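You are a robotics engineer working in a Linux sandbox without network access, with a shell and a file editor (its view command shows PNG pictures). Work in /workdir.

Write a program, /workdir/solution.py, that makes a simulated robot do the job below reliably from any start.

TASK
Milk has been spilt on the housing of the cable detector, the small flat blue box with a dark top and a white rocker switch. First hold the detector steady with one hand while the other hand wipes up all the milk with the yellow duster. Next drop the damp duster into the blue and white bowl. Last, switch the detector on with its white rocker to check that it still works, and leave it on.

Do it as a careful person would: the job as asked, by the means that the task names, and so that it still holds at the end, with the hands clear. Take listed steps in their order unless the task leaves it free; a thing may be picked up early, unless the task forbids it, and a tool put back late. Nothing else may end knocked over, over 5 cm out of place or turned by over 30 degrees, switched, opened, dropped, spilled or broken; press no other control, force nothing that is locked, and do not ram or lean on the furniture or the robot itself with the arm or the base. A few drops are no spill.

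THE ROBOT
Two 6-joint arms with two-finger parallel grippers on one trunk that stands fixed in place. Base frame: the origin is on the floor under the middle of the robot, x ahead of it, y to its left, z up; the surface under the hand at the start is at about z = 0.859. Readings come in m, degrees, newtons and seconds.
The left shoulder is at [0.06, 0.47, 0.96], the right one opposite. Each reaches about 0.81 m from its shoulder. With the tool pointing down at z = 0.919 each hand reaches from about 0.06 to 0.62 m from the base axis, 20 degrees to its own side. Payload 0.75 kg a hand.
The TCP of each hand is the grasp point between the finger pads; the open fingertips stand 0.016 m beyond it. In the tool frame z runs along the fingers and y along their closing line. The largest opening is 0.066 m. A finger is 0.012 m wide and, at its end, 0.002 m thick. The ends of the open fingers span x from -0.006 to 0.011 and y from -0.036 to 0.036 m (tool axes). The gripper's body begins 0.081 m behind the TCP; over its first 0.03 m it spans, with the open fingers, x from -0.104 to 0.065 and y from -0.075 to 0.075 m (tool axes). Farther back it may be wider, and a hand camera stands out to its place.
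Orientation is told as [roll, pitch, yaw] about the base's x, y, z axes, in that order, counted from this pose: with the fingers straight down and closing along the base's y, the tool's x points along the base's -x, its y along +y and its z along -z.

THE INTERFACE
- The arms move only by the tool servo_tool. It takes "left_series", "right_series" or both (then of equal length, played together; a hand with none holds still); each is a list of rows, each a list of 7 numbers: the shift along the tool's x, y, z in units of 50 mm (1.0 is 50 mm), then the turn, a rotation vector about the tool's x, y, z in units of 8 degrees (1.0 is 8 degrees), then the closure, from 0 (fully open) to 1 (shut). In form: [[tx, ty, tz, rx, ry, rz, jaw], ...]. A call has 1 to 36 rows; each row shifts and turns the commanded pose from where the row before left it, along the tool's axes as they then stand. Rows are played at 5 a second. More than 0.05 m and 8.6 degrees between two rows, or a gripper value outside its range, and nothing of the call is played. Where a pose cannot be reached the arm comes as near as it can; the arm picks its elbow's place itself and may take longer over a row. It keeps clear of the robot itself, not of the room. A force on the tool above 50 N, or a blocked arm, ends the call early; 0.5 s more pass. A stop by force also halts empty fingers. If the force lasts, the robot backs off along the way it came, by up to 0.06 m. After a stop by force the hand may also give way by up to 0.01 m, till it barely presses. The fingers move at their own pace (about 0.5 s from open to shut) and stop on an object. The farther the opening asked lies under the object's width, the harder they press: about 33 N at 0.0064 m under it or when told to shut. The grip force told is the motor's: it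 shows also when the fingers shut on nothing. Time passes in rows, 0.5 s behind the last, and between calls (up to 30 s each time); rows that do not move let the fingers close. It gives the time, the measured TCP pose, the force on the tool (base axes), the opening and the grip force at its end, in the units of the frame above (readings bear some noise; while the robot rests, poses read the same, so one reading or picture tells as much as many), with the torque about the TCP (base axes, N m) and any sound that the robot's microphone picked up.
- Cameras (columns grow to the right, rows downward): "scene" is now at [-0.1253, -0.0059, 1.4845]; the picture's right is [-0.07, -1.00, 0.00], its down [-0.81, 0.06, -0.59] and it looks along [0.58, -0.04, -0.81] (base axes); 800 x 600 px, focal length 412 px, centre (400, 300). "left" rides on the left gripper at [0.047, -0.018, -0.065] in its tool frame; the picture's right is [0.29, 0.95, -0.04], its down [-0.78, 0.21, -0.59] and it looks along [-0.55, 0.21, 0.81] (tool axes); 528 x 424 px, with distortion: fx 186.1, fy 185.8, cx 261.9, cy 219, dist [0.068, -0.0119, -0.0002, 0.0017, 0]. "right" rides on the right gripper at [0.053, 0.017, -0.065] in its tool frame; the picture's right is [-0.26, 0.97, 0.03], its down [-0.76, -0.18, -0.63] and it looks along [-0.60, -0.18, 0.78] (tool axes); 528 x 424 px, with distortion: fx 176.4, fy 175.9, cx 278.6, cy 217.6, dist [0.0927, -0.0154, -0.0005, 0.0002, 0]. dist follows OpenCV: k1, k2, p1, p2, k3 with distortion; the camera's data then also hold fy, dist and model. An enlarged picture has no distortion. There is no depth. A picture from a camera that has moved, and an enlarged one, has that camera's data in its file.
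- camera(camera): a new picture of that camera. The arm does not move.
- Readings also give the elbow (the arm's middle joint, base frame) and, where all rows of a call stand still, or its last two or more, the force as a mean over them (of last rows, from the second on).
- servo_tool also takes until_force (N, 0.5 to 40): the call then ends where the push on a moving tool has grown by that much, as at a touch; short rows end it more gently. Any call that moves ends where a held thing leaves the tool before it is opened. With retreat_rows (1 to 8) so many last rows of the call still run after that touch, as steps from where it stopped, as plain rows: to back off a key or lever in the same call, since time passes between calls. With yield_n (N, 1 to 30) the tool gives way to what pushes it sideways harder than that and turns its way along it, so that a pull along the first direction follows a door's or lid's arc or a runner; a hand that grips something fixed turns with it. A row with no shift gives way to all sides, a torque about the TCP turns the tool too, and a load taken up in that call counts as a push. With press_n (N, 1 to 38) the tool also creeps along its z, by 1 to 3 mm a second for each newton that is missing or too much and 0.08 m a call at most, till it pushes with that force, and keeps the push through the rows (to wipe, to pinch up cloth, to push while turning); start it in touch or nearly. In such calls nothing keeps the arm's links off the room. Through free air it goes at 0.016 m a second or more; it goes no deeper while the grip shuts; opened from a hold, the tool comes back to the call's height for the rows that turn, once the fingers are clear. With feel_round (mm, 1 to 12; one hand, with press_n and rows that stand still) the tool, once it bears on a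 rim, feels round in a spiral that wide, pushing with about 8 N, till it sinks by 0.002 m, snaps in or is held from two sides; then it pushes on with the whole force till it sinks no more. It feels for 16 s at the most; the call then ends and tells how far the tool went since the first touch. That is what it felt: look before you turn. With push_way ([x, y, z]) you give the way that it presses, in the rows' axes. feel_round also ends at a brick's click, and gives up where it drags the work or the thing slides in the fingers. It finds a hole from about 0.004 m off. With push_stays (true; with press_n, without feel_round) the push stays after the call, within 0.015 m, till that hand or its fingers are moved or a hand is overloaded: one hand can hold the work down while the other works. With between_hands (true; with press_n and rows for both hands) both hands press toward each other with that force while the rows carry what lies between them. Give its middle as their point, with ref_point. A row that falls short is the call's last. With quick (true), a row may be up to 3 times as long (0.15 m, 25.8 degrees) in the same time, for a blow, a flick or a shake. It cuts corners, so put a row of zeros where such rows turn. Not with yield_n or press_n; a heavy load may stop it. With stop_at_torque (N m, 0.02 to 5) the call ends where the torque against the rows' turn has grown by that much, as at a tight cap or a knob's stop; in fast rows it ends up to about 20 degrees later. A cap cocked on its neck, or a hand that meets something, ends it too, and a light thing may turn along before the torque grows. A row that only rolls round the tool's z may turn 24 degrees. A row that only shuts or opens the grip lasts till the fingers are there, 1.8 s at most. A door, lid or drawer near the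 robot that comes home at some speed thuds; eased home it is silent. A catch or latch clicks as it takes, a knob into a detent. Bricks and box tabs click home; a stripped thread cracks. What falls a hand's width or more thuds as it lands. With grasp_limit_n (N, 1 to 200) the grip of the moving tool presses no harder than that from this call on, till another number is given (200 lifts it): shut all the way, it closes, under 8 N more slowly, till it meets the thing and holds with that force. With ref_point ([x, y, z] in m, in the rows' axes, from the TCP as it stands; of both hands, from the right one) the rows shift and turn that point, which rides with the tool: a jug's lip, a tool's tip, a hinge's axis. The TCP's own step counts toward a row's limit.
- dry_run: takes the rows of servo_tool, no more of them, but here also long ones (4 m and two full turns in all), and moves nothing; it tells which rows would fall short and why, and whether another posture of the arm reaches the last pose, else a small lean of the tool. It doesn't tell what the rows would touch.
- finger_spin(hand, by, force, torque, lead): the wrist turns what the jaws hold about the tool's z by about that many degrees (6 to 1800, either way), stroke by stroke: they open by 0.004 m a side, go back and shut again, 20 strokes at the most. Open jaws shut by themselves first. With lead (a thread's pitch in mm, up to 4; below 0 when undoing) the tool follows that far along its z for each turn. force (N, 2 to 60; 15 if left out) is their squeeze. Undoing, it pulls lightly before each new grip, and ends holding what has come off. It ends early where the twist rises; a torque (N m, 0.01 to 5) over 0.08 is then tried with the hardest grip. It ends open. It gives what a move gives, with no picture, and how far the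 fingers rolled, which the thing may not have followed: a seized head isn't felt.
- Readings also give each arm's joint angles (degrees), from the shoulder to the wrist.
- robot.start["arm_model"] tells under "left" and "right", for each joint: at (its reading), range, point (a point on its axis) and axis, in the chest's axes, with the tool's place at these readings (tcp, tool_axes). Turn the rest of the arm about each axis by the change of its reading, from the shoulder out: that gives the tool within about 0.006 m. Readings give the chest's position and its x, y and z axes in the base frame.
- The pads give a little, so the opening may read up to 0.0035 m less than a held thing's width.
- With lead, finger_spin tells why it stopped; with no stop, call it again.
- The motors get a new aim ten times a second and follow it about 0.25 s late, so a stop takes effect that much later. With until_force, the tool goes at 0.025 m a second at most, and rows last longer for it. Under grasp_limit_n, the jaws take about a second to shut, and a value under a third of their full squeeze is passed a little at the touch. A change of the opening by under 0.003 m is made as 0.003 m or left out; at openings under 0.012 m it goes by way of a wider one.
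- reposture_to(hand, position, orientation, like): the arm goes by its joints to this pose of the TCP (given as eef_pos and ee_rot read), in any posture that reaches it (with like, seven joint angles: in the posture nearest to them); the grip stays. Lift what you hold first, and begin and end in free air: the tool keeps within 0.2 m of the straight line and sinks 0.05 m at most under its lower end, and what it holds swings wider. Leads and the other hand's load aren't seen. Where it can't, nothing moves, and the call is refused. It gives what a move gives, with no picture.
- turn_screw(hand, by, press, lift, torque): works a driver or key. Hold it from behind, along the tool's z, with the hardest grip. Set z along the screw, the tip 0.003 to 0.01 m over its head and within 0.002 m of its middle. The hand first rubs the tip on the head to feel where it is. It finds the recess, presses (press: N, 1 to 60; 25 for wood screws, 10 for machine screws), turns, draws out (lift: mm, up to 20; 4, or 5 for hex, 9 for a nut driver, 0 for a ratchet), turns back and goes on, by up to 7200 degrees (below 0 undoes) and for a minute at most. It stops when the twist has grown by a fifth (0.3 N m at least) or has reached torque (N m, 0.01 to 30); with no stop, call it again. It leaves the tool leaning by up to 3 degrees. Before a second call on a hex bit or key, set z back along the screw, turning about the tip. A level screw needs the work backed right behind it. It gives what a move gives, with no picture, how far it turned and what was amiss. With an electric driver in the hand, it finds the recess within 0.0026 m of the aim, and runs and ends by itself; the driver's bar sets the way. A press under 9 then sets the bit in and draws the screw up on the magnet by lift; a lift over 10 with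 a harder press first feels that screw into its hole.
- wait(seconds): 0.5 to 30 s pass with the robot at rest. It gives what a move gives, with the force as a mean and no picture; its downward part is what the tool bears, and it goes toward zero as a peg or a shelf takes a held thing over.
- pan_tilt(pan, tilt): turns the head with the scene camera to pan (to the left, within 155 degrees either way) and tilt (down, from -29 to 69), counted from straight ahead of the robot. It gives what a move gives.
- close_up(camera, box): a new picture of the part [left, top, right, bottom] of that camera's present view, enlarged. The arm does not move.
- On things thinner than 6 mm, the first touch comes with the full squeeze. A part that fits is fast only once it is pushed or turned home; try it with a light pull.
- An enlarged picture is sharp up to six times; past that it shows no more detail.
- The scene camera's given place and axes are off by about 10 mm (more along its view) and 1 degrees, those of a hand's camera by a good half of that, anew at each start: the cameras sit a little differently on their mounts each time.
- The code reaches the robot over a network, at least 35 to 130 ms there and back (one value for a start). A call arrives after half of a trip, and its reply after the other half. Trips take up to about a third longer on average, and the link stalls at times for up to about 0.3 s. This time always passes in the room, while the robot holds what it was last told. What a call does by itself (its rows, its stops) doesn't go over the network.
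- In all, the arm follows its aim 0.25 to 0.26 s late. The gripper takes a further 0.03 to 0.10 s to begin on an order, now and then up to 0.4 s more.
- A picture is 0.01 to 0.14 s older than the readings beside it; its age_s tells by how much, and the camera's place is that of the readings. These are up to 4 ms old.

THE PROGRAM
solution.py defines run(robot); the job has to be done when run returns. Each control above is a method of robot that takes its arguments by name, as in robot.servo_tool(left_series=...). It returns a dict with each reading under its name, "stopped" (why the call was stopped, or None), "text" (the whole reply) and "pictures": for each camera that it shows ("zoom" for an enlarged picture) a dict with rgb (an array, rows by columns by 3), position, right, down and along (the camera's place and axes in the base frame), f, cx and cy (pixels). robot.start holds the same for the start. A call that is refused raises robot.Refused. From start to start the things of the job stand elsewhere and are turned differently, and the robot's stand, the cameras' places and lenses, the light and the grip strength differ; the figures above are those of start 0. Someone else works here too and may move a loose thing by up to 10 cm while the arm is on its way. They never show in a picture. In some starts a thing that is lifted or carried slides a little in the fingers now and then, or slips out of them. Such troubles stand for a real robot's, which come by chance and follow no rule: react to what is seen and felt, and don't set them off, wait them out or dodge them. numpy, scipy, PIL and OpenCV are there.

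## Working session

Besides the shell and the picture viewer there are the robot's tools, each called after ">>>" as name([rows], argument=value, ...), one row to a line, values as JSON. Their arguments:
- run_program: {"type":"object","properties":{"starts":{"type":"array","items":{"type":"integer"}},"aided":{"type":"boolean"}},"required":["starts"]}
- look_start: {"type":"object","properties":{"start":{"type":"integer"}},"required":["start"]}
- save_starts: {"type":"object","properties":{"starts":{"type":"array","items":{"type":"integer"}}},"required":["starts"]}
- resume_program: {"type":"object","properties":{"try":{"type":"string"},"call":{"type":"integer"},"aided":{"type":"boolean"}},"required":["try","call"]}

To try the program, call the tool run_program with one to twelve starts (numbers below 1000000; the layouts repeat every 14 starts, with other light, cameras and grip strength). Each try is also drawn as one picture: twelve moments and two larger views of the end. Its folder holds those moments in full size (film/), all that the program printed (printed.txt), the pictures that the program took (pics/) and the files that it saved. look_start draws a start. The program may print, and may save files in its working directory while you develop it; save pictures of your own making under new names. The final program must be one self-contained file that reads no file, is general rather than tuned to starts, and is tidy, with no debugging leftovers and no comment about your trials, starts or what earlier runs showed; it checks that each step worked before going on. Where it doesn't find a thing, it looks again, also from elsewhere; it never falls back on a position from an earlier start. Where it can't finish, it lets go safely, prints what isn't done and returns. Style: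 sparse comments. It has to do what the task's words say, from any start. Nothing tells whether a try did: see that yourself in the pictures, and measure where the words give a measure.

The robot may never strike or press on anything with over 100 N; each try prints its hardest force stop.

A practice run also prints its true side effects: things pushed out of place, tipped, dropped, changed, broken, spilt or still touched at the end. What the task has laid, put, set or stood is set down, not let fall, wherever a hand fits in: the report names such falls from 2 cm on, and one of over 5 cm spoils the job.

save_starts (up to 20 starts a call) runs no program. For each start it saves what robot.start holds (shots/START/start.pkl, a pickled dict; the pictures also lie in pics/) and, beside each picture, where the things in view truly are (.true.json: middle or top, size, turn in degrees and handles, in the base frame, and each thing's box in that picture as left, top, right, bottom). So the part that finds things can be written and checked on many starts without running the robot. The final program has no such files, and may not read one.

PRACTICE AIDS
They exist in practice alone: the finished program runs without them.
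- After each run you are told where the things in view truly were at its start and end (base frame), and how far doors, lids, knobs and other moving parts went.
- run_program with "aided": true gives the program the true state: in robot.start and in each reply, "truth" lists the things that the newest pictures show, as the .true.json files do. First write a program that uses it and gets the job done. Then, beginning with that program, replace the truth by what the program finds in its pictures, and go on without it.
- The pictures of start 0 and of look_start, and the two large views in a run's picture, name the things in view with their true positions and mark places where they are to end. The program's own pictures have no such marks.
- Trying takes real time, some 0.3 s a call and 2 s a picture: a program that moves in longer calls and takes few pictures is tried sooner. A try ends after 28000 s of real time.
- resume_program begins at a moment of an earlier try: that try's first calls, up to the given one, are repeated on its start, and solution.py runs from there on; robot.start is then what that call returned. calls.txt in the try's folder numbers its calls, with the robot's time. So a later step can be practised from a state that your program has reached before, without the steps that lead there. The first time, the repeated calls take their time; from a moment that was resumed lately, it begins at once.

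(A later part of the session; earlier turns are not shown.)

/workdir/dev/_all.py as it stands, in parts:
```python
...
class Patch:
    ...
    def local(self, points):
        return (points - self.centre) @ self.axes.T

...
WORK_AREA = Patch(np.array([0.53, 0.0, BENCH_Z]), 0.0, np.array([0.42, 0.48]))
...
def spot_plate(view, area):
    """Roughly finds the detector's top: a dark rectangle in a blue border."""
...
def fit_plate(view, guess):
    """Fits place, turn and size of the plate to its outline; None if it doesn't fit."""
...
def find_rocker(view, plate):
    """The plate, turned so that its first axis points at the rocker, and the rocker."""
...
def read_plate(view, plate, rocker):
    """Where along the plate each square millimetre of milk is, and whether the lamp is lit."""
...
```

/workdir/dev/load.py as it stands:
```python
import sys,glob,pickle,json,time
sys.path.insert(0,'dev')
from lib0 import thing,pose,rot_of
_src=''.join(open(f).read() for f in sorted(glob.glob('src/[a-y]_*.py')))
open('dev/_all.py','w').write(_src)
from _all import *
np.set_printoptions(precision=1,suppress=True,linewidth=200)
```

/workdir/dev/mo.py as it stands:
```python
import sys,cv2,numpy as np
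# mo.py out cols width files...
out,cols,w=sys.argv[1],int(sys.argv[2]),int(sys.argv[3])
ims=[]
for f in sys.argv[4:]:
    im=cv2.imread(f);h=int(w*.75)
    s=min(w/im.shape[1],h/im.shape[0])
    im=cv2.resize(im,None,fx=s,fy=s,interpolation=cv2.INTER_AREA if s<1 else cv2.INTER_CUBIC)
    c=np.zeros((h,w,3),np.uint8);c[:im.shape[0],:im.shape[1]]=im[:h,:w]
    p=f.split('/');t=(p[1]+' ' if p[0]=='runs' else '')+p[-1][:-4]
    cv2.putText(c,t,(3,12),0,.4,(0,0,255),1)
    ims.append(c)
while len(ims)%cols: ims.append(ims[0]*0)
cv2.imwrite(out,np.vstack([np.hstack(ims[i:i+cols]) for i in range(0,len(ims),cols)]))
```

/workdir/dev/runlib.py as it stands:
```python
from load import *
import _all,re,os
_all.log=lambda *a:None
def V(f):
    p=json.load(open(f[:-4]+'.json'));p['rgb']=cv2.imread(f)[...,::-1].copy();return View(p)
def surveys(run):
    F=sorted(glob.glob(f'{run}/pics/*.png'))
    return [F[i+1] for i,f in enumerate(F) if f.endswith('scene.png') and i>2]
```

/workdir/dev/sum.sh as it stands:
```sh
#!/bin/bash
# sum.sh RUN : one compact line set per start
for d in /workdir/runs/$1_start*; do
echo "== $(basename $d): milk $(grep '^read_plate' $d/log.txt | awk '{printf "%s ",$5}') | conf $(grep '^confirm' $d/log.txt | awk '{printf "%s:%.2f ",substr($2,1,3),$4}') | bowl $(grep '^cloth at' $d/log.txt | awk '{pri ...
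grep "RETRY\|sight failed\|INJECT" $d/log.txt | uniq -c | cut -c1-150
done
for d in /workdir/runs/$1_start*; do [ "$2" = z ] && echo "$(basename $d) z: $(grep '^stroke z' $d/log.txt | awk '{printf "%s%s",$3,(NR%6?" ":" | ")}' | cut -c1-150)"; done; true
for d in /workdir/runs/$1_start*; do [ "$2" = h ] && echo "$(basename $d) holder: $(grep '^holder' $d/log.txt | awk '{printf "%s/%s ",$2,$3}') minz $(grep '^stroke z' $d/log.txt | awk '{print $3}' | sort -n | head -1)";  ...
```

View /workdir/dev/v1.png

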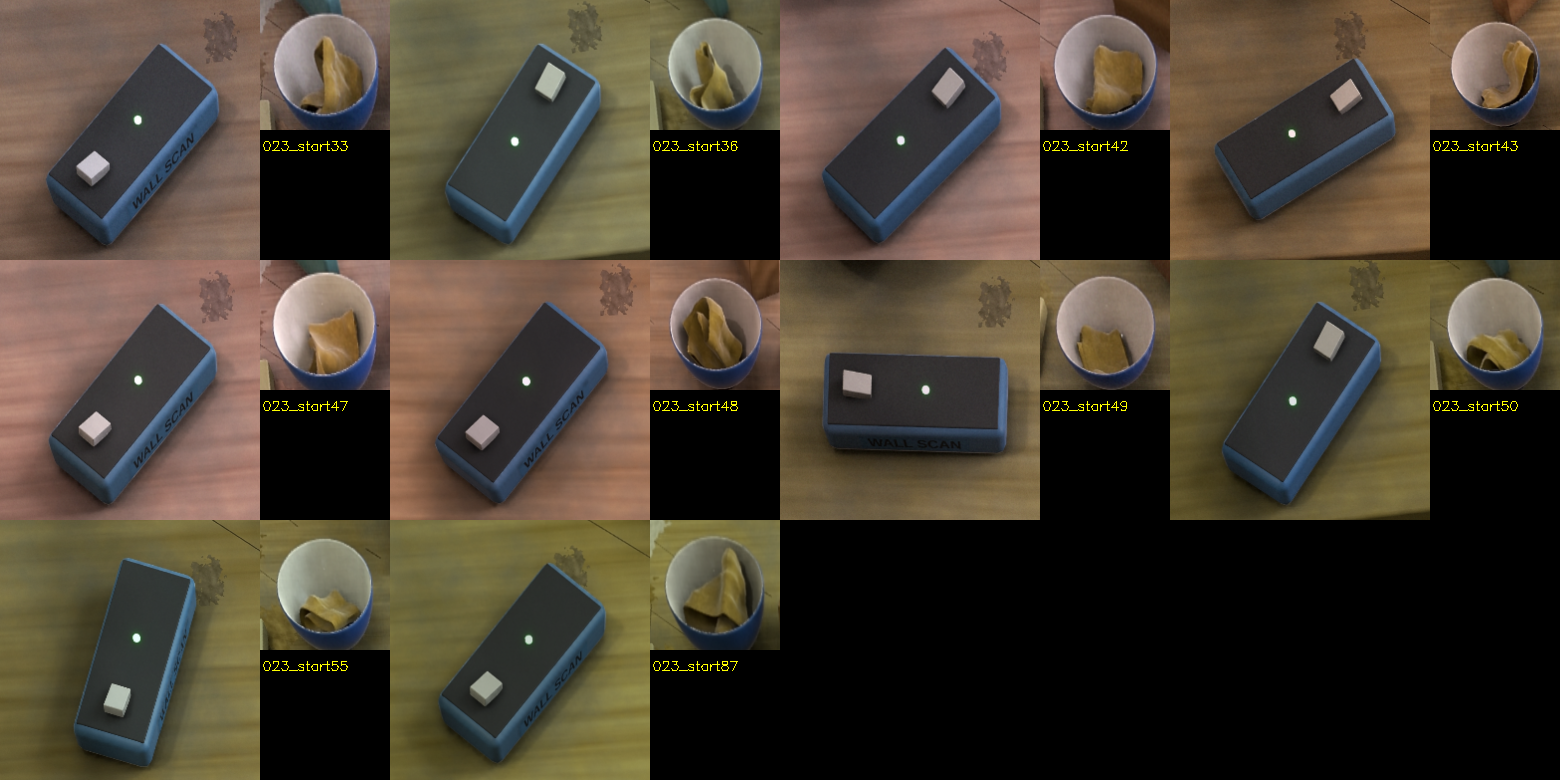

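View /workdir/dev/v2.png

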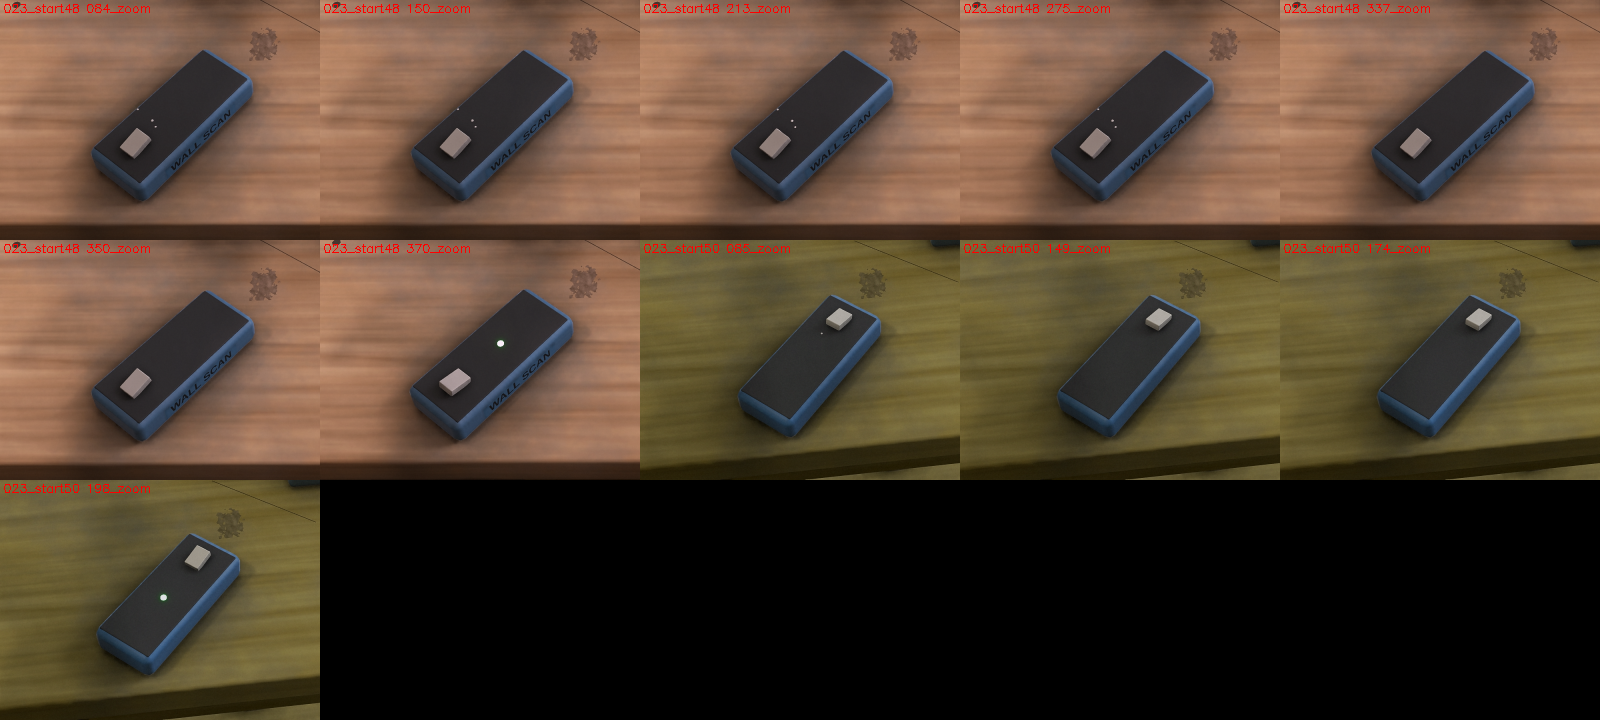

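View /workdir/dev/v3.png

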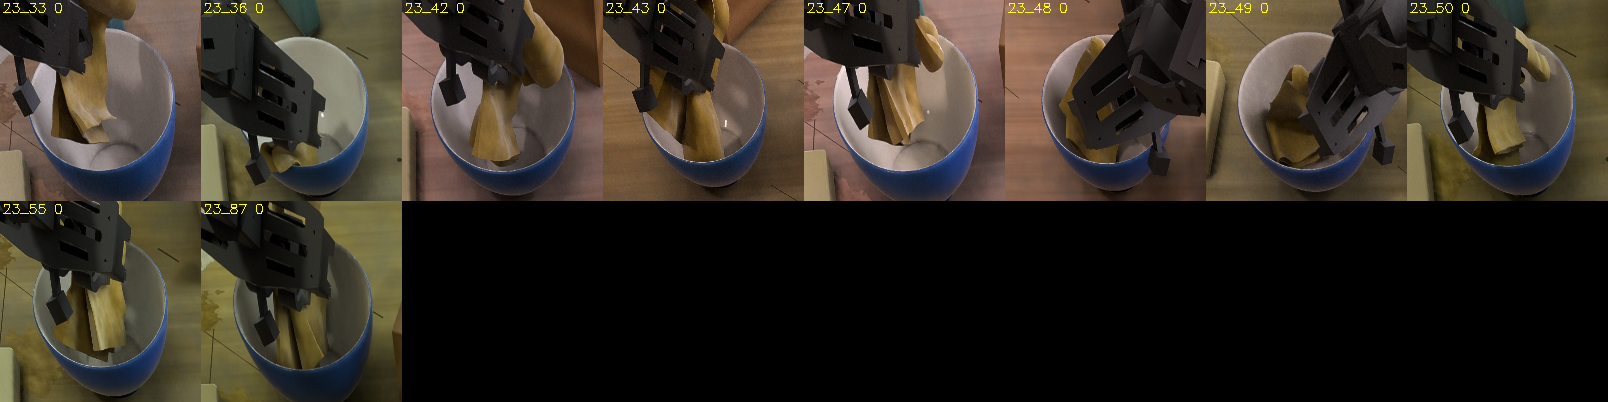

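```bash
cd /workdir && cat dev/seq.py; cat src/y_dev.py; grep -n "plan cost\|stroke cost\|^stroke z" runs/023_start48/log.txt | awk '/stroke z/{printf "%s ",$3;next}{print "";print}' | cut -c1-330; ls runs/023_start48/pics | grep png | tr '\n' ' '
```

```text
from runlib import *
# seq.py maxN run... : rectified detector in every scene zoom up to picture N
N=int(sys.argv[1]);rows=[]
for r in sys.argv[2:]:
    F=[f for f in sorted(glob.glob(f'runs/{r}/pics/*zoom.png')) if int(f[-12:-9])<=N]
    g=spot_plate(V(F[0]),WORK_AREA);v=V(F[1]);p,_=find_rocker(v,fit_plate(v,g))
    t=[]
    for f in F[1:]:
        im=(np.exp(V(f).colours(p.grown(.025).grid(.0008),.5))-4).clip(0,255).astype(np.uint8)[::-1,::-1,::-1].copy()
        cv2.putText(im,r[:4]+r[9:]+' '+f[-12:-9],(2,10),0,.35,(0,0,255),1);t.append(cv2.resize(im,(135,238)))
    rows.append(np.hstack(t[:11]))
w=max(r.shape[1] for r in rows)
cv2.imwrite('dev/v.png',np.vstack([np.pad(r,((0,0),(0,w-r.shape[1]),(0,0))) for r in rows]))


import pickle
np.set_printoptions(precision=1, suppress=True, linewidth=200)
KEPT = []


def _fmt(a):
    if isinstance(a, Patch):
        return "P(%s yaw %.1f half %s)" % (a.centre * 1000, a.yaw, a.half * 1000)
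    if isinstance(a, (float, np.floating)):
        return "%.3f" % a
    if isinstance(a, list):
        return "[" + " ".join(map(_fmt, a)) + "]"
    return str(a)


def log(*a):
    with open("log.txt", "a") as f:
        f.write(" ".join(map(_fmt, a)) + "\n")


def describe(hand, pose):
    p, z = hand.posture(pose), pose.axes[:, 2]
    return "<%s tip %s lean %.0f to %.0f br %.0f | d %.3f q %.0f %.0f %.0f>" % (
        hand.side[0], np.round(pose.tip * 1000), np.degrees(np.arccos(min(1, -z[2]))), azimuth(z), azimuth(-pose.axes[:, 0]), p.stretch, p.twist, p.pitch, p.roll)


def trace(rig, series, options):
    r = rig.readings
    extra = [l for l in r["text"].split("\n") if l and not l.startswith(("left", "right", "chest", "head", "time"))]
    for hand in series:
        log("  . %.1f" % r["time"], describe(hand, hand.pose), "F", hand.read("ft_force"), "w", str(hand.read("gripper_width")), str(hand.read("finger_force")), options.get("press_n", ""), r["stopped"] or "", extra or "", r.get("sound") or "")


def snap(job, point, hand=None):
    job.close_up(square(point, 0.14))
    if hand:
        job.rig.robot.camera(camera=hand.side)


def keep(*a):
    KEPT.append([("View" if isinstance(x, View) else "Patch", dict(x.__dict__)) if isinstance(x, (View, Patch)) else x for x in a])
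    pickle.dump(KEPT[-1], open("kept%02d.pkl" % len(KEPT), "wb"))


FAULT = set()


def arm_faults(robot):
    for place, names in FAULTS:
        if length(np.r_[robot.start["left_eef_pos"], robot.start["right_eef_pos"]] - place) < 0.002:
            FAULT.update(names)
    log("faults", FAULT)


def fault_hide(view):
    if "hidden" in FAULT:
        view = copy.copy(view)
        view.rgb = np.full_like(view.rgb, 120)
    return view


def fault(rig, name):
    if name in FAULT and rig.carrier:
        FAULT.remove(name)
        log("INJECT", name)
        rig.readings = rig.robot.servo_tool(**{rig.carrier.side + "_series": [[0] * 6 + [0.3]] * 5 + [[0] * 6 + [1]] * 3})

12:plan cost 3.243 <l tip [258. 170. 890.] lean 30 to -37 br 143 | d 0.284 q 31 27 128> [<r tip [ 275.   82. 1000.] lean 50 to 88 br 154 | d 0.477 q 40 33 -108> <r tip [ 326.  150. 1000.] lean 50 to 88 br 154 | d 0.556 q 32 43 -99>] gap [0.057 0.063 0.031 0.034]

39:stroke cost 2.252 [<r tip [ 276.   81. 1000.] lean 50 to 88 br 154 | d 0.477 q 39 33 -108> <r tip [ 327.  149. 1000.] lean 50 to 88 br 154 | d 0.556 q 32 43 -98>]
6 9 2 0 -1 -1 4 5 4 1 1 0 29 8 2 2 -2 0 14 2 3 2 1 1 
111:plan cost 4.087 <l tip [257. 171. 890.] lean 30 to -37 br 143 | d 0.281 q 30 27 129> [<r tip [ 259.   94. 1000.] lean 50 to 88 br 154 | d 0.480 q 37 32 -103> <r tip [ 311.  162. 1000.] lean 50 to 88 br 154 | d 0.559 q 30 43 -95>] gap [0.044 0.046 0.023 0.016]

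125:stroke cost 3.568 [<r tip [ 259.   94. 1000.] lean 50 to 88 br 154 | d 0.481 q 37 32 -103> <r tip [ 311.  162. 1000.] lean 50 to 88 br 154 | d 0.559 q 30 43 -95>]
6 8 4 0 -1 -1 10 8 3 0 0 3 34 6 2 -1 -1 -1 15 4 2 1 0 1 
197:plan cost 4.059 <l tip [257. 171. 890.] lean 30 to -38 br 142 | d 0.282 q 29 27 130> [<r tip [ 259.   94. 1000.] lean 50 to 88 br 153 | d 0.481 q 37 32 -103> <r tip [ 311.  161. 1000.] lean 50 to 88 br 153 | d 0.559 q 30 43 -94>] gap [0.044 0.046 0.023 0.016]

210:stroke cost 3.441 [<r tip [ 259.   94. 1000.] lean 50 to 88 br 153 | d 0.481 q 37 32 -103> <r tip [ 311.  161. 1000.] lean 50 to 88 br 153 | d 0.559 q 30 43 -94>]
6 7 3 0 1 0 7 7 4 0 0 1 35 4 4 -2 1 -1 13 8 4 1 0 1 
282:plan cost 4.045 <l tip [257. 171. 890.] lean 30 to -38 br 142 | d 0.282 q 29 27 131> [<r tip [ 258.   94. 1000.] lean 50 to 88 br 153 | d 0.481 q 37 32 -102> <r tip [ 310.  161. 1000.] lean 50 to 88 br 153 | d 0.559 q 30 43 -94>] gap [0.044 0.046 0.023 0.016]

296:stroke cost 3.624 [<r tip [ 258.   94. 1000.] lean 50 to 88 br 153 | d 0.481 q 37 32 -102> <r tip [ 310.  161. 1000.] lean 50 to 88 br 153 | d 0.559 q 30 43 -94>]
10 4 2 1 -1 0 15 4 4 0 1 1 37 3 3 -1 -2 1 15 6 1 1 1 1 
368:plan cost 4.025 <l tip [257. 171. 890.] lean 30 to -38 br 142 | d 0.282 q 29 26 132> [<r tip [ 258.   94. 1000.] lean 50 to 88 br 153 | d 0.481 q 37 32 -102> <r tip [ 311.  161. 1000.] lean 50 to 88 br 153 | d 0.559 q 30 43 -94>] gap [0.044 0.046 0.024 0.016]

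383:stroke cost 3.373 [<r tip [ 258.   94. 1000.] lean 50 to 88 br 153 | d 0.481 q 37 32 -102> <r tip [ 311.  161. 1000.] lean 50 to 88 br 153 | d 0.559 q 30 43 -94>]
6 7 4 -1 -1 -1 13 5 3 2 0 0 31 7 4 0 -2 0 22 2 -3 0 0 2 
000_left.png 000_right.png 000_scene.png 003_scene.png 004_zoom.png 005_zoom.png 007_left.png 010_left.png 014_zoom.png 021_zoom.png 024_right.png 026_right.png 029_zoom.png 034_zoom.png 036_zoom.png 046_zoom.png 055_zoom.png 065_zoom.png 074_zoom.png 082_scene.png 083_zoom.png 084_zoom.png 086_scene.png 087_zoom.png 088_zoom.png 090_left.png 093_left.png 097_zoom.png 104_zoom.png 105_zoom.png 114_zoom.png 123_zoom.png 132_zoom.png 141_zoom.png 148_scene.png 149_zoom.png 150_zoom.png 152_scene.png 153_zoom.png 154_zoom.png 156_left.png 159_left.png 162_zoom.png 168_zoom.png 169_zoom.png 178_zoom.png 186_zoom.png 195_zoom.png 204_zoom.png 211_scene.png 212_zoom.png 213_zoom.png 215_scene.png 216_zoom.png 217_zoom.png 219_left.png 221_left.png 226_zoom.png 231_zoom.png 232_zoom.png 241_zoom.png 249_zoom.png 258_zoom.png 266_zoom.png 273_scene.png 274_zoom.png 275_zoom.png 277_scene.png 278_zoom.png 279_zoom.png 281_left.png 283_left.png 288_zoom.png 294_zoom.png 295_zoom.png 304_zoom.png 312_zoom.png 320_zoom.png 329_zoom.png 335_scene.png 336_zoom.png 337_zoom.png 339_zoom.png 342_zoom.png 346_zoom.png 348_scene.png 349_zoom.png 350_zoom.png 352_left.png 355_zoom.png 362_zoom.png 363_left.png 368_scene.png 369_zoom.png 370_zoom.png 
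```

```bash
cd /workdir && P=runs/023_start48/pics; python3 dev/mo.py dev/v.png 4 400 $P/005_zoom.png $P/021_zoom.png $P/046_zoom.png $P/055_zoom.png $P/114_zoom.png $P/123_zoom.png $P/132_zoom.png $P/141_zoom.png $P/304_zoom.png $P/312_zoom.png $P/320_zoom.png $P/329_zoom.png; ls runs/023_start48/film
```

```text
00_0s.png
01_27s.png
02_71s.png
03_95s.png
04_122s.png
05_153s.png
06_202s.png
07_252s.png
08_283s.png
09_345s.png
10_446s.png
11_474s.png
```

View /workdir/dev/v.png

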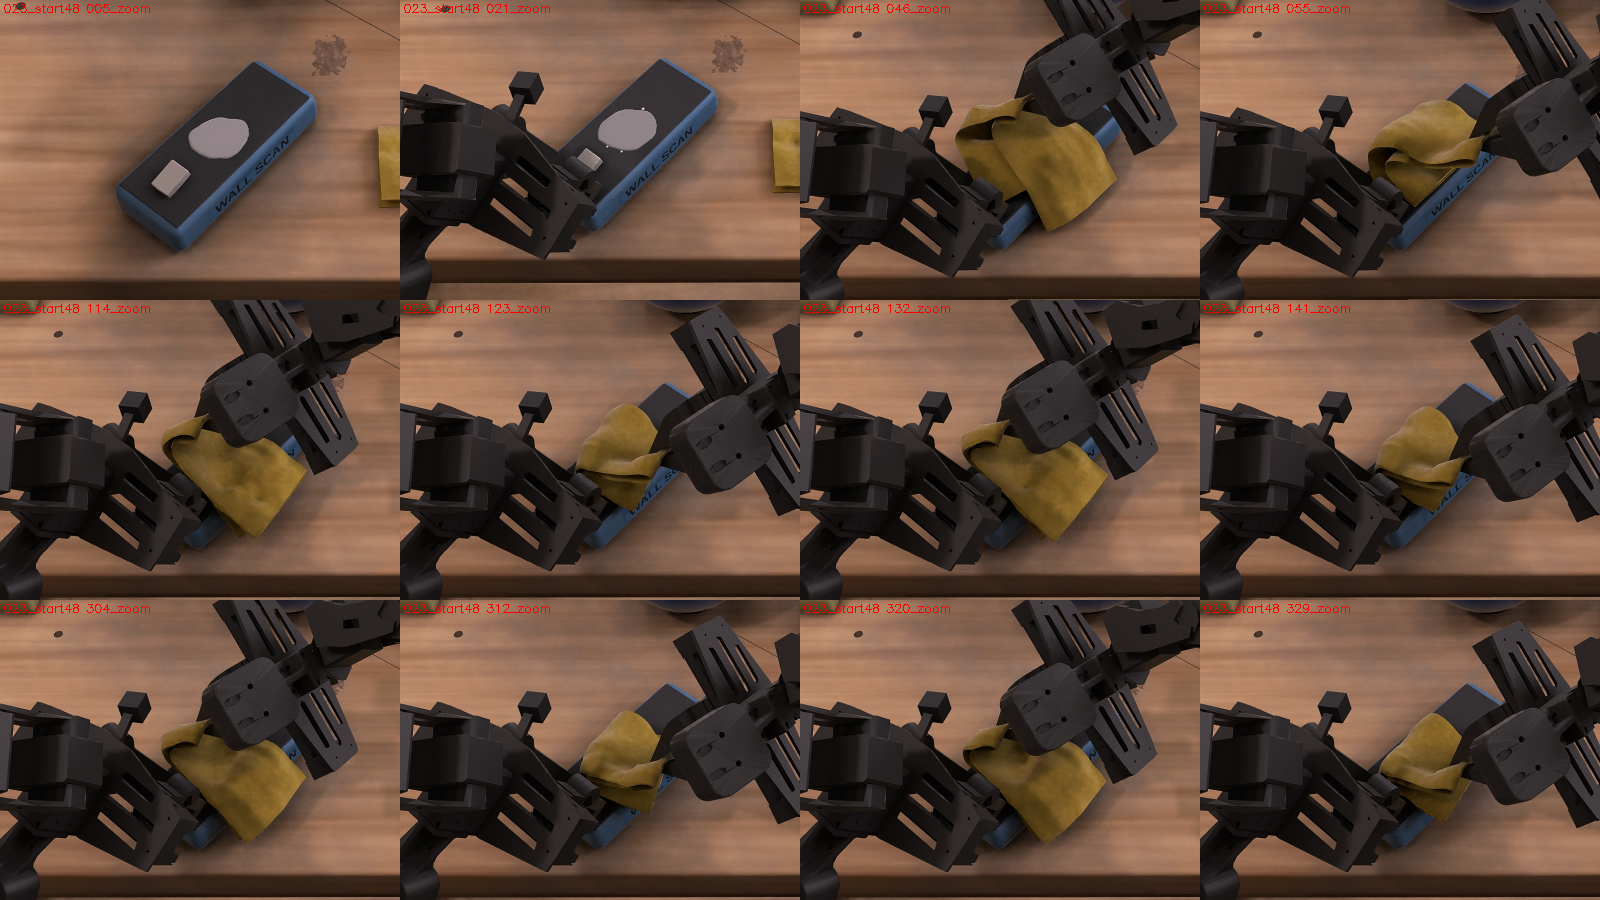

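```bash
cd /workdir && cat dev/wp.py; cat dev/runlib.py; grep -n "def read_plate" -A32 src/a_vision.py; grep -n "def find_rocker" -A28 src/a_vision.py; for r in 019 020 021; do dev/sum.sh $r | grep '==' | cut -d'|' -f1; done
```

```text
import sys,glob,os,subprocess,json
# wp.py run... : the plate close-up of every survey (dups dropped)
files=[]
for r in sys.argv[1:]:
    ps=sorted(glob.glob(f'runs/{r}/pics/*.png'));last=-9
    for i,p in enumerate(ps):
        n=int(os.path.basename(p)[:3])
        if p.endswith('scene.png') and i>6:
            if n-last>5: files+=[ps[i+2]]
            last=n
subprocess.run(['python3','dev/mo.py','dev/v.png','5','320']+files)
from load import *
import _all,re,os
_all.log=lambda *a:None
def V(f):
    p=json.load(open(f[:-4]+'.json'));p['rgb']=cv2.imread(f)[...,::-1].copy();return View(p)
def surveys(run):
    F=sorted(glob.glob(f'{run}/pics/*.png'))
    return [F[i+1] for i,f in enumerate(F) if f.endswith('scene.png') and i>2]
350:def read_plate(view, plate, rocker):
351-    """Where along the plate each square millimetre of milk is, and whether the lamp is lit."""
352-    grid = plate.grown(-0.002).grid(0.001)
353-    colours = view.colours(grid, 1.2)
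354-    colours -= np.percentile(colours, 40, axis=(0, 1))
355-    free = np.all([rocker.distance(view.onto(grid, PLATE_Z + up)) > 0.003
356-                   for up in (0, 0.005, 0.009)], axis=0)
357-    white = free & (colours.min(2) > 0.35)
358-    green = ndi.gaussian_filter(colours[..., 1] - colours[..., ::2].max(2), 2.5)
359-    lamp = white & (green > 0.05)
360-    log("read_plate green", float(green[white].max()) if white.any() else 0., "milk", int((white & ~ndi.binary_dilation(lamp, iterations=8)).sum()), "max", float(colours.min(2)[free].max()))  #dev
361-    return plate.local(grid[white & ~ndi.binary_dilation(lamp, iterations=8)])[:, 0], lamp.any()
362-
363-
364-def find_bowl(view, area):
365-    """The middle of the rim and its radius: a white disc with blue under its near side."""
366-    step = 0.002
367-    grid = replace(area, centre=at_height(area.centre, RIM_Z)).grid(step)
368-    colours = view.colours(grid)
369-    bench = bench_colour(colours)
370-    blue = ramp(blueness(colours), 0.15, 0.45)
371-    white = ramp(colours.min(2) - bench.min(), 0, 0.25)
372-    white *= ramp(blueness(colours) - blueness(bench), 0.03, 0.15) * (1 - blue)
373-    offsets = square(np.zeros(3), 0.11).grid(step)
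374-
375-    def score_map(radius):
376-        d = length(offsets) - radius
377-        ring = (d > 0) & (d < 0.012)
378-        return (0.5 * mean_over(white, d < 0) + 0.5 * mean_over(white, (d < 0) & (d > -0.012))
379-                - mean_over(white, ring) + mean_over(blue, ring & (offsets[..., 0] < -radius / 2)))
380-
381-    score, centre, radius = best_match(grid, np.arange(0.058, 0.096, 0.002), score_map)
382-    log("find_bowl", score)  #dev
334:def find_rocker(view, plate):
335-    """The plate, turned so that its first axis points at the rocker, and the rocker."""
336-    step = 0.0005
337-    grid = plate.grown(-0.003).grid(step)
338-    light = view.colours(grid, 1.2).mean(2)
339-    white = ramp(light - np.percentile(light, 40), 0.3, 0.6)
340-    d = stencil(ROCKER_HALF, 0, step)
341-    score = mean_over(white, ramp(d, 0.004, -0.002)) - mean_over(white, (d > 0.005) & (d < 0.009))
342-    score *= np.abs(plate.local(grid)[..., 0]) > 0.45 * plate.half[0]
343-    if score.max() < 0.45:
344-        return None
345-    centre = view.onto(grid[score > score.max() - 0.02].mean(0), PLATE_Z + 0.0065)
346-    yaw = plate.yaw + 180 * (plate.local(centre)[0] < 0)
347-    return replace(plate, yaw=yaw), Patch(centre, yaw, ROCKER_HALF)
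348-
349-
350-def read_plate(view, plate, rocker):
351-    """Where along the plate each square millimetre of milk is, and whether the lamp is lit."""
352-    grid = plate.grown(-0.002).grid(0.001)
353-    colours = view.colours(grid, 1.2)
354-    colours -= np.percentile(colours, 40, axis=(0, 1))
355-    free = np.all([rocker.distance(view.onto(grid, PLATE_Z + up)) > 0.003
356-                   for up in (0, 0.005, 0.009)], axis=0)
357-    white = free & (colours.min(2) > 0.35)
358-    green = ndi.gaussian_filter(colours[..., 1] - colours[..., ::2].max(2), 2.5)
359-    lamp = white & (green > 0.05)
360-    log("read_plate green", float(green[white].max()) if white.any() else 0., "milk", int((white & ~ndi.binary_dilation(lamp, iterations=8)).sum()), "max", float(colours.min(2)[free].max()))  #dev
361-    return plate.local(grid[white & ~ndi.binary_dilation(lamp, iterations=8)])[:, 0], lamp.any()
362-
== 019_start10: milk 1218  
== 019_start19: milk 1187  
== 019_start22: milk 1204  
== 019_start9: milk 1194  
== 020_start10: milk 1218 20 20 0 0 0  
== 020_start21: milk 1262 0 0 0  
== 020_start22: milk 1204 0 0 0  
== 020_start25: milk 1295 0 0 0  
== 020_start29: milk 1283 0 0 0  
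== 020_start30: milk 1284 0 0 0  
== 020_start31: milk 1351 9 9 0 0 0  
== 020_start32: milk 1300 0 0 0  
== 020_start33: milk 1204 0 0 0  
== 020_start34: milk 1301 7 7 0 0 0  
== 021_start35: milk 1212 0 0 0  
== 021_start36: milk 1161 0 0 0  
== 021_start37: milk 1213 0 0 0  
== 021_start38: milk 1172 0 0 0  
== 021_start39: milk 1267 0 0 0  
== 021_start40: milk 1073 0 0 0  
== 021_start41: milk 1273 22 22 0 0 0  
== 021_start42: milk 1298 0 0 0  
== 021_start43: milk 1082 0 0 0  
== 021_start44: milk 1183 0 0 0  
== 021_start45: milk 1254 0 0 0  
== 021_start46: milk 1255 0 0 0  
```

```bash
cd /workdir && cat > dev/t13.py <<'E'
from runlib import *
for run in sorted(glob.glob('runs/01[4-8]_*')+glob.glob('runs/02[0-9]_*')):
    F=sorted(glob.glob(f'{run}/pics/*.png'));out=[];last=None
    for i,f in enumerate(F):
        if f.endswith('scene.png') and i>2 and i+2<len(F):
            try:
                g=spot_plate(V(F[i+1]),WORK_AREA);v=V(F[i+2]);p,r=find_rocker(v,fit_plate(v,g));m,_=read_plate(v,p,r)
            except Exception as e: continue
            if len(m)>500: s='P[%d %d] rocker %d'%(m.min()*1e3,m.max()*1e3,(p.local(r.centre)[0]-r.half[0])*1e3)
            else: s=str(sorted(set((np.round(m*250)*4).astype(int).tolist())))
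            if s!=last: out.append(s)
            last=s
    if len(out)>2: print(run[5:],' '.join(out))
E
PYTHONPATH=dev python3 dev/t13.py
```

```text
Traceback (most recent call last):
  File "/workdir/dev/t13.py", line 1, in <module>
    from runlib import *
  File "/workdir/dev/runlib.py", line 1, in <module>
    from load import *
  File "/workdir/dev/load.py", line 3, in <module>
    from lib0 import thing,pose,rot_of
  File "/workdir/dev/lib0.py", line 2, in <module>
    import numpy as np, cv2
ModuleNotFoundError: No module named 'cv2'
```

```bash
cd /workdir && python3 dev/t13.py
```

```text
014_start10 P[-22 19] rocker 35 [-24, -16, -12, -8, -4, 0, 4, 8] []
014_start19 P[-21 16] rocker 34 [-16, -12, -8, -4, 0, 4, 8, 16, 20, 24, 28, 32, 36] [-16, -12, -8, -4, 0, 4, 8, 16, 20, 24, 32, 36, 40] [24] []
014_start4 P[-19 20] rocker 35 [-12, -8, -4, 0, 4, 8, 12] []
014_start8 P[-18 21] rocker 36 [-8, -4, 0, 4, 8, 12] [-8, -4, 0, 4, 8] []
015_start16 P[-20 20] rocker 36 P[-21 24] rocker 36 []
015_start17 P[-23 19] rocker 35 [-44, -40, -12, -4, 0, 4, 8, 12, 16, 20, 24, 28] [-4, 0, 4, 8, 12, 16, 20, 24] [-4, 0, 4, 8, 12, 16, 20] []
016_start10 P[-22 19] rocker 35 [32, 36, 48, 52, 56, 60, 64, 68] [48, 52, 60] []
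016_start17 P[-23 19] rocker 35 [12, 16, 20, 24, 28] [20, 24, 28] []
016_start21 P[-24 22] rocker 35 [-24, -20, 24] [20, 24] [24] [20, 24] []
016_start22 P[-17 21] rocker 35 [28, 32, 36, 40] [32, 36] [36] [32, 36] []
020_start10 P[-22 20] rocker 35 [4, 8, 16] []
020_start31 P[-24 20] rocker 37 [16, 20, 28] [20, 28] []
020_start34 P[-24 17] rocker 36 [12] []
021_start41 P[-22 21] rocker 35 [-20, -8] [-20, -16, -8] []
023_start48 P[-24 17] rocker 36 [16, 20, 24] [16, 20] [16, 20, 24] []
023_start50 P[-17 21] rocker 35 [24] []
```

```bash
cd /workdir && cp -r src dev/src_023 && cat dev/ed.py && cat dev/t6.py && grep -n "wet_spot" src/*.py && grep -n "class Patch" -A45 src/a_vision.py
```

```text
def edit(p,*pairs):
    s=open(p).read()
    for a,b in pairs:
        assert s.count(a)==1,a
        s=s.replace(a,b)
    open(p,'w').write(s)
from load import *
import _all
_all.log=lambda *a:None
class Fake: pass
rng=np.random.default_rng(int(sys.argv[2]) if len(sys.argv)>2 else 0)
what=sys.argv[1] if len(sys.argv)>1 else ''
for s in range(14):
    d=pickle.load(open(f'shots/{s}/start.pkl','rb'));d['truth']=json.load(open(f'shots/{s}/pics/000_scene.true.json'))
    r=Fake();r.start=d;j=Job(r);b=j.bench
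    det,du,bo,sw=(thing(d,n) for n in('cable detector','yellow duster','cereal bowl','cable detector switch'))
    while True:
        sh=heading(rng.uniform(0,360))*rng.uniform(.06,.1)
        c=at_height(det['centre'],PLATE_Z);b.plate=Patch(c+sh*(what=='det'),azimuth(np.array(sw['centre'])-c),PLATE_HALF)
        b.rocker=Patch(b.plate.point([.046,0])+UP*.0065,b.plate.yaw,ROCKER_HALF)
        b.home=Patch(at_height(du['centre'],BENCH_Z+.003),90.,DUSTER_HALF);b.duster=replace(b.home,centre=b.home.centre+sh*(what=='dus'))
        b.bowl=square(at_height(bo['centre'],RIM_Z)+sh*(what=='bowl'),bo['size'][0]/2)
        vice=Patch(b.home.centre+[.225,-.03,0],0.,np.array([.05,.13]))
        pts=b.plate.grown(.01).grid(.01)
        if b.duster.distance(pts).min()>-.005 and b.plate.distance(b.bowl.centre)>b.bowl.half[0]+.01 and vice.distance(pts).min()>0 and vice.distance(b.bowl.centre)>.08 and b.duster.centre[1]>b.home.centre[1]-.03 and b.duster.distance(b.bowl.centre)>.08:break
    b.scene=View(d['pictures']['scene'])
    b.clutter=np.vstack([vice.grid(.01).reshape(-1,3)+UP*h for h in np.arange(0,.07,.01)]+[Patch(vice.centre-[0,.07,0],0.,np.array([.05,.06])).grid(.01).reshape(-1,3)+UP*h for h in np.arange(0,.13,.01)]);b.map_obstacles()
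    out=[];t=time.time()
    def c(name,f,*a):
        f(*a);out.append('%s %s'%(name,'%4.1f'%cheapest.last if cheapest.last<30 else ' XXX'))
    c('wipe',j.plan.wipe,j.left,j.right,.005);c('rev',j.plan.wipe,j.right,j.left,.005)
    c('pinch',j.plan.pinch,j.right,j.left);c('ho',j.plan.exchange,j.right,j.left)
    c('dropL',j.plan.drop,j.left,b.bowl.centre);c('R',j.plan.drop,j.right,b.bowl.centre)
    c('touchL',j.plan.touch,j.left,b.rocker.centre);c('R',j.plan.touch,j.right,b.rocker.centre)
    print('%2d'%s,*out,'t %.1f'%(time.time()-t),sh[:2]*1e3 if what else '')
src/d_job.py:227:        self.wet_spot, self.drops = 0.0, 0
src/d_job.py:300:        plan = self.plan.wipe(hand, self.other(hand), self.wet_spot)
src/d_job.py:371:            if not self.plan.wipe(self.other(carrier), carrier, self.wet_spot):
src/d_job.py:378:        plan = self.plan.wipe(self.holder, hand, self.wet_spot, holding=True)
src/d_job.py:405:            self.wet_spot = spots[np.argmax(wetness - np.abs(spots))]
69:class Patch:
70-    """A level rectangle."""
71-    centre: np.ndarray
72-    yaw: float
73-    half: np.ndarray
74-
75-    @property
76-    def axes(self):
77-        return np.array([heading(self.yaw), heading(self.yaw + 90)])
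78-
79-    def point(self, uv):
80-        return self.centre + np.asarray(uv) @ self.axes
81-
82-    def local(self, points):
83-        return (points - self.centre) @ self.axes.T
84-
85-    def distance(self, points):
86-        out = np.abs(self.local(points)) - self.half
87-        return length(np.maximum(out, 0)) + np.minimum(out.max(-1), 0)
88-
89-    def grown(self, margin):
90-        return replace(self, half=self.half + margin)
91-
92-    def corners(self):
93-        return self.point(np.array([[1, 1], [1, -1], [-1, -1], [-1, 1]]) * self.half)
94-
95-    def grid(self, step):
96-        u, v = (np.arange(-n, n + 1) * step for n in np.round(self.half / step))
97-        return self.point(np.dstack(np.meshgrid(u, v, indexing="ij")))
98-
99-
100-def square(centre, half):
101-    return Patch(centre, 0.0, np.array([half, half]))
102-
103-
104-WORK_AREA = Patch(np.array([0.53, 0.0, BENCH_Z]), 0.0, np.array([0.42, 0.48]))
105-CLOSE_AREA = Patch(np.array([0.53, 0.0, BENCH_Z + 0.02]), 0.0, np.array([0.40, 0.32]))
106-
107-
108-class View:
109-    """A picture and the place it was taken from."""
110-
111-    def __init__(self, picture):
112-        self.rgb = np.asarray(picture["rgb"])
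113-        self.position = np.array(picture["position"], float)
114-        u, _, vt = np.linalg.svd([picture["right"], picture["down"], picture["along"]])
```

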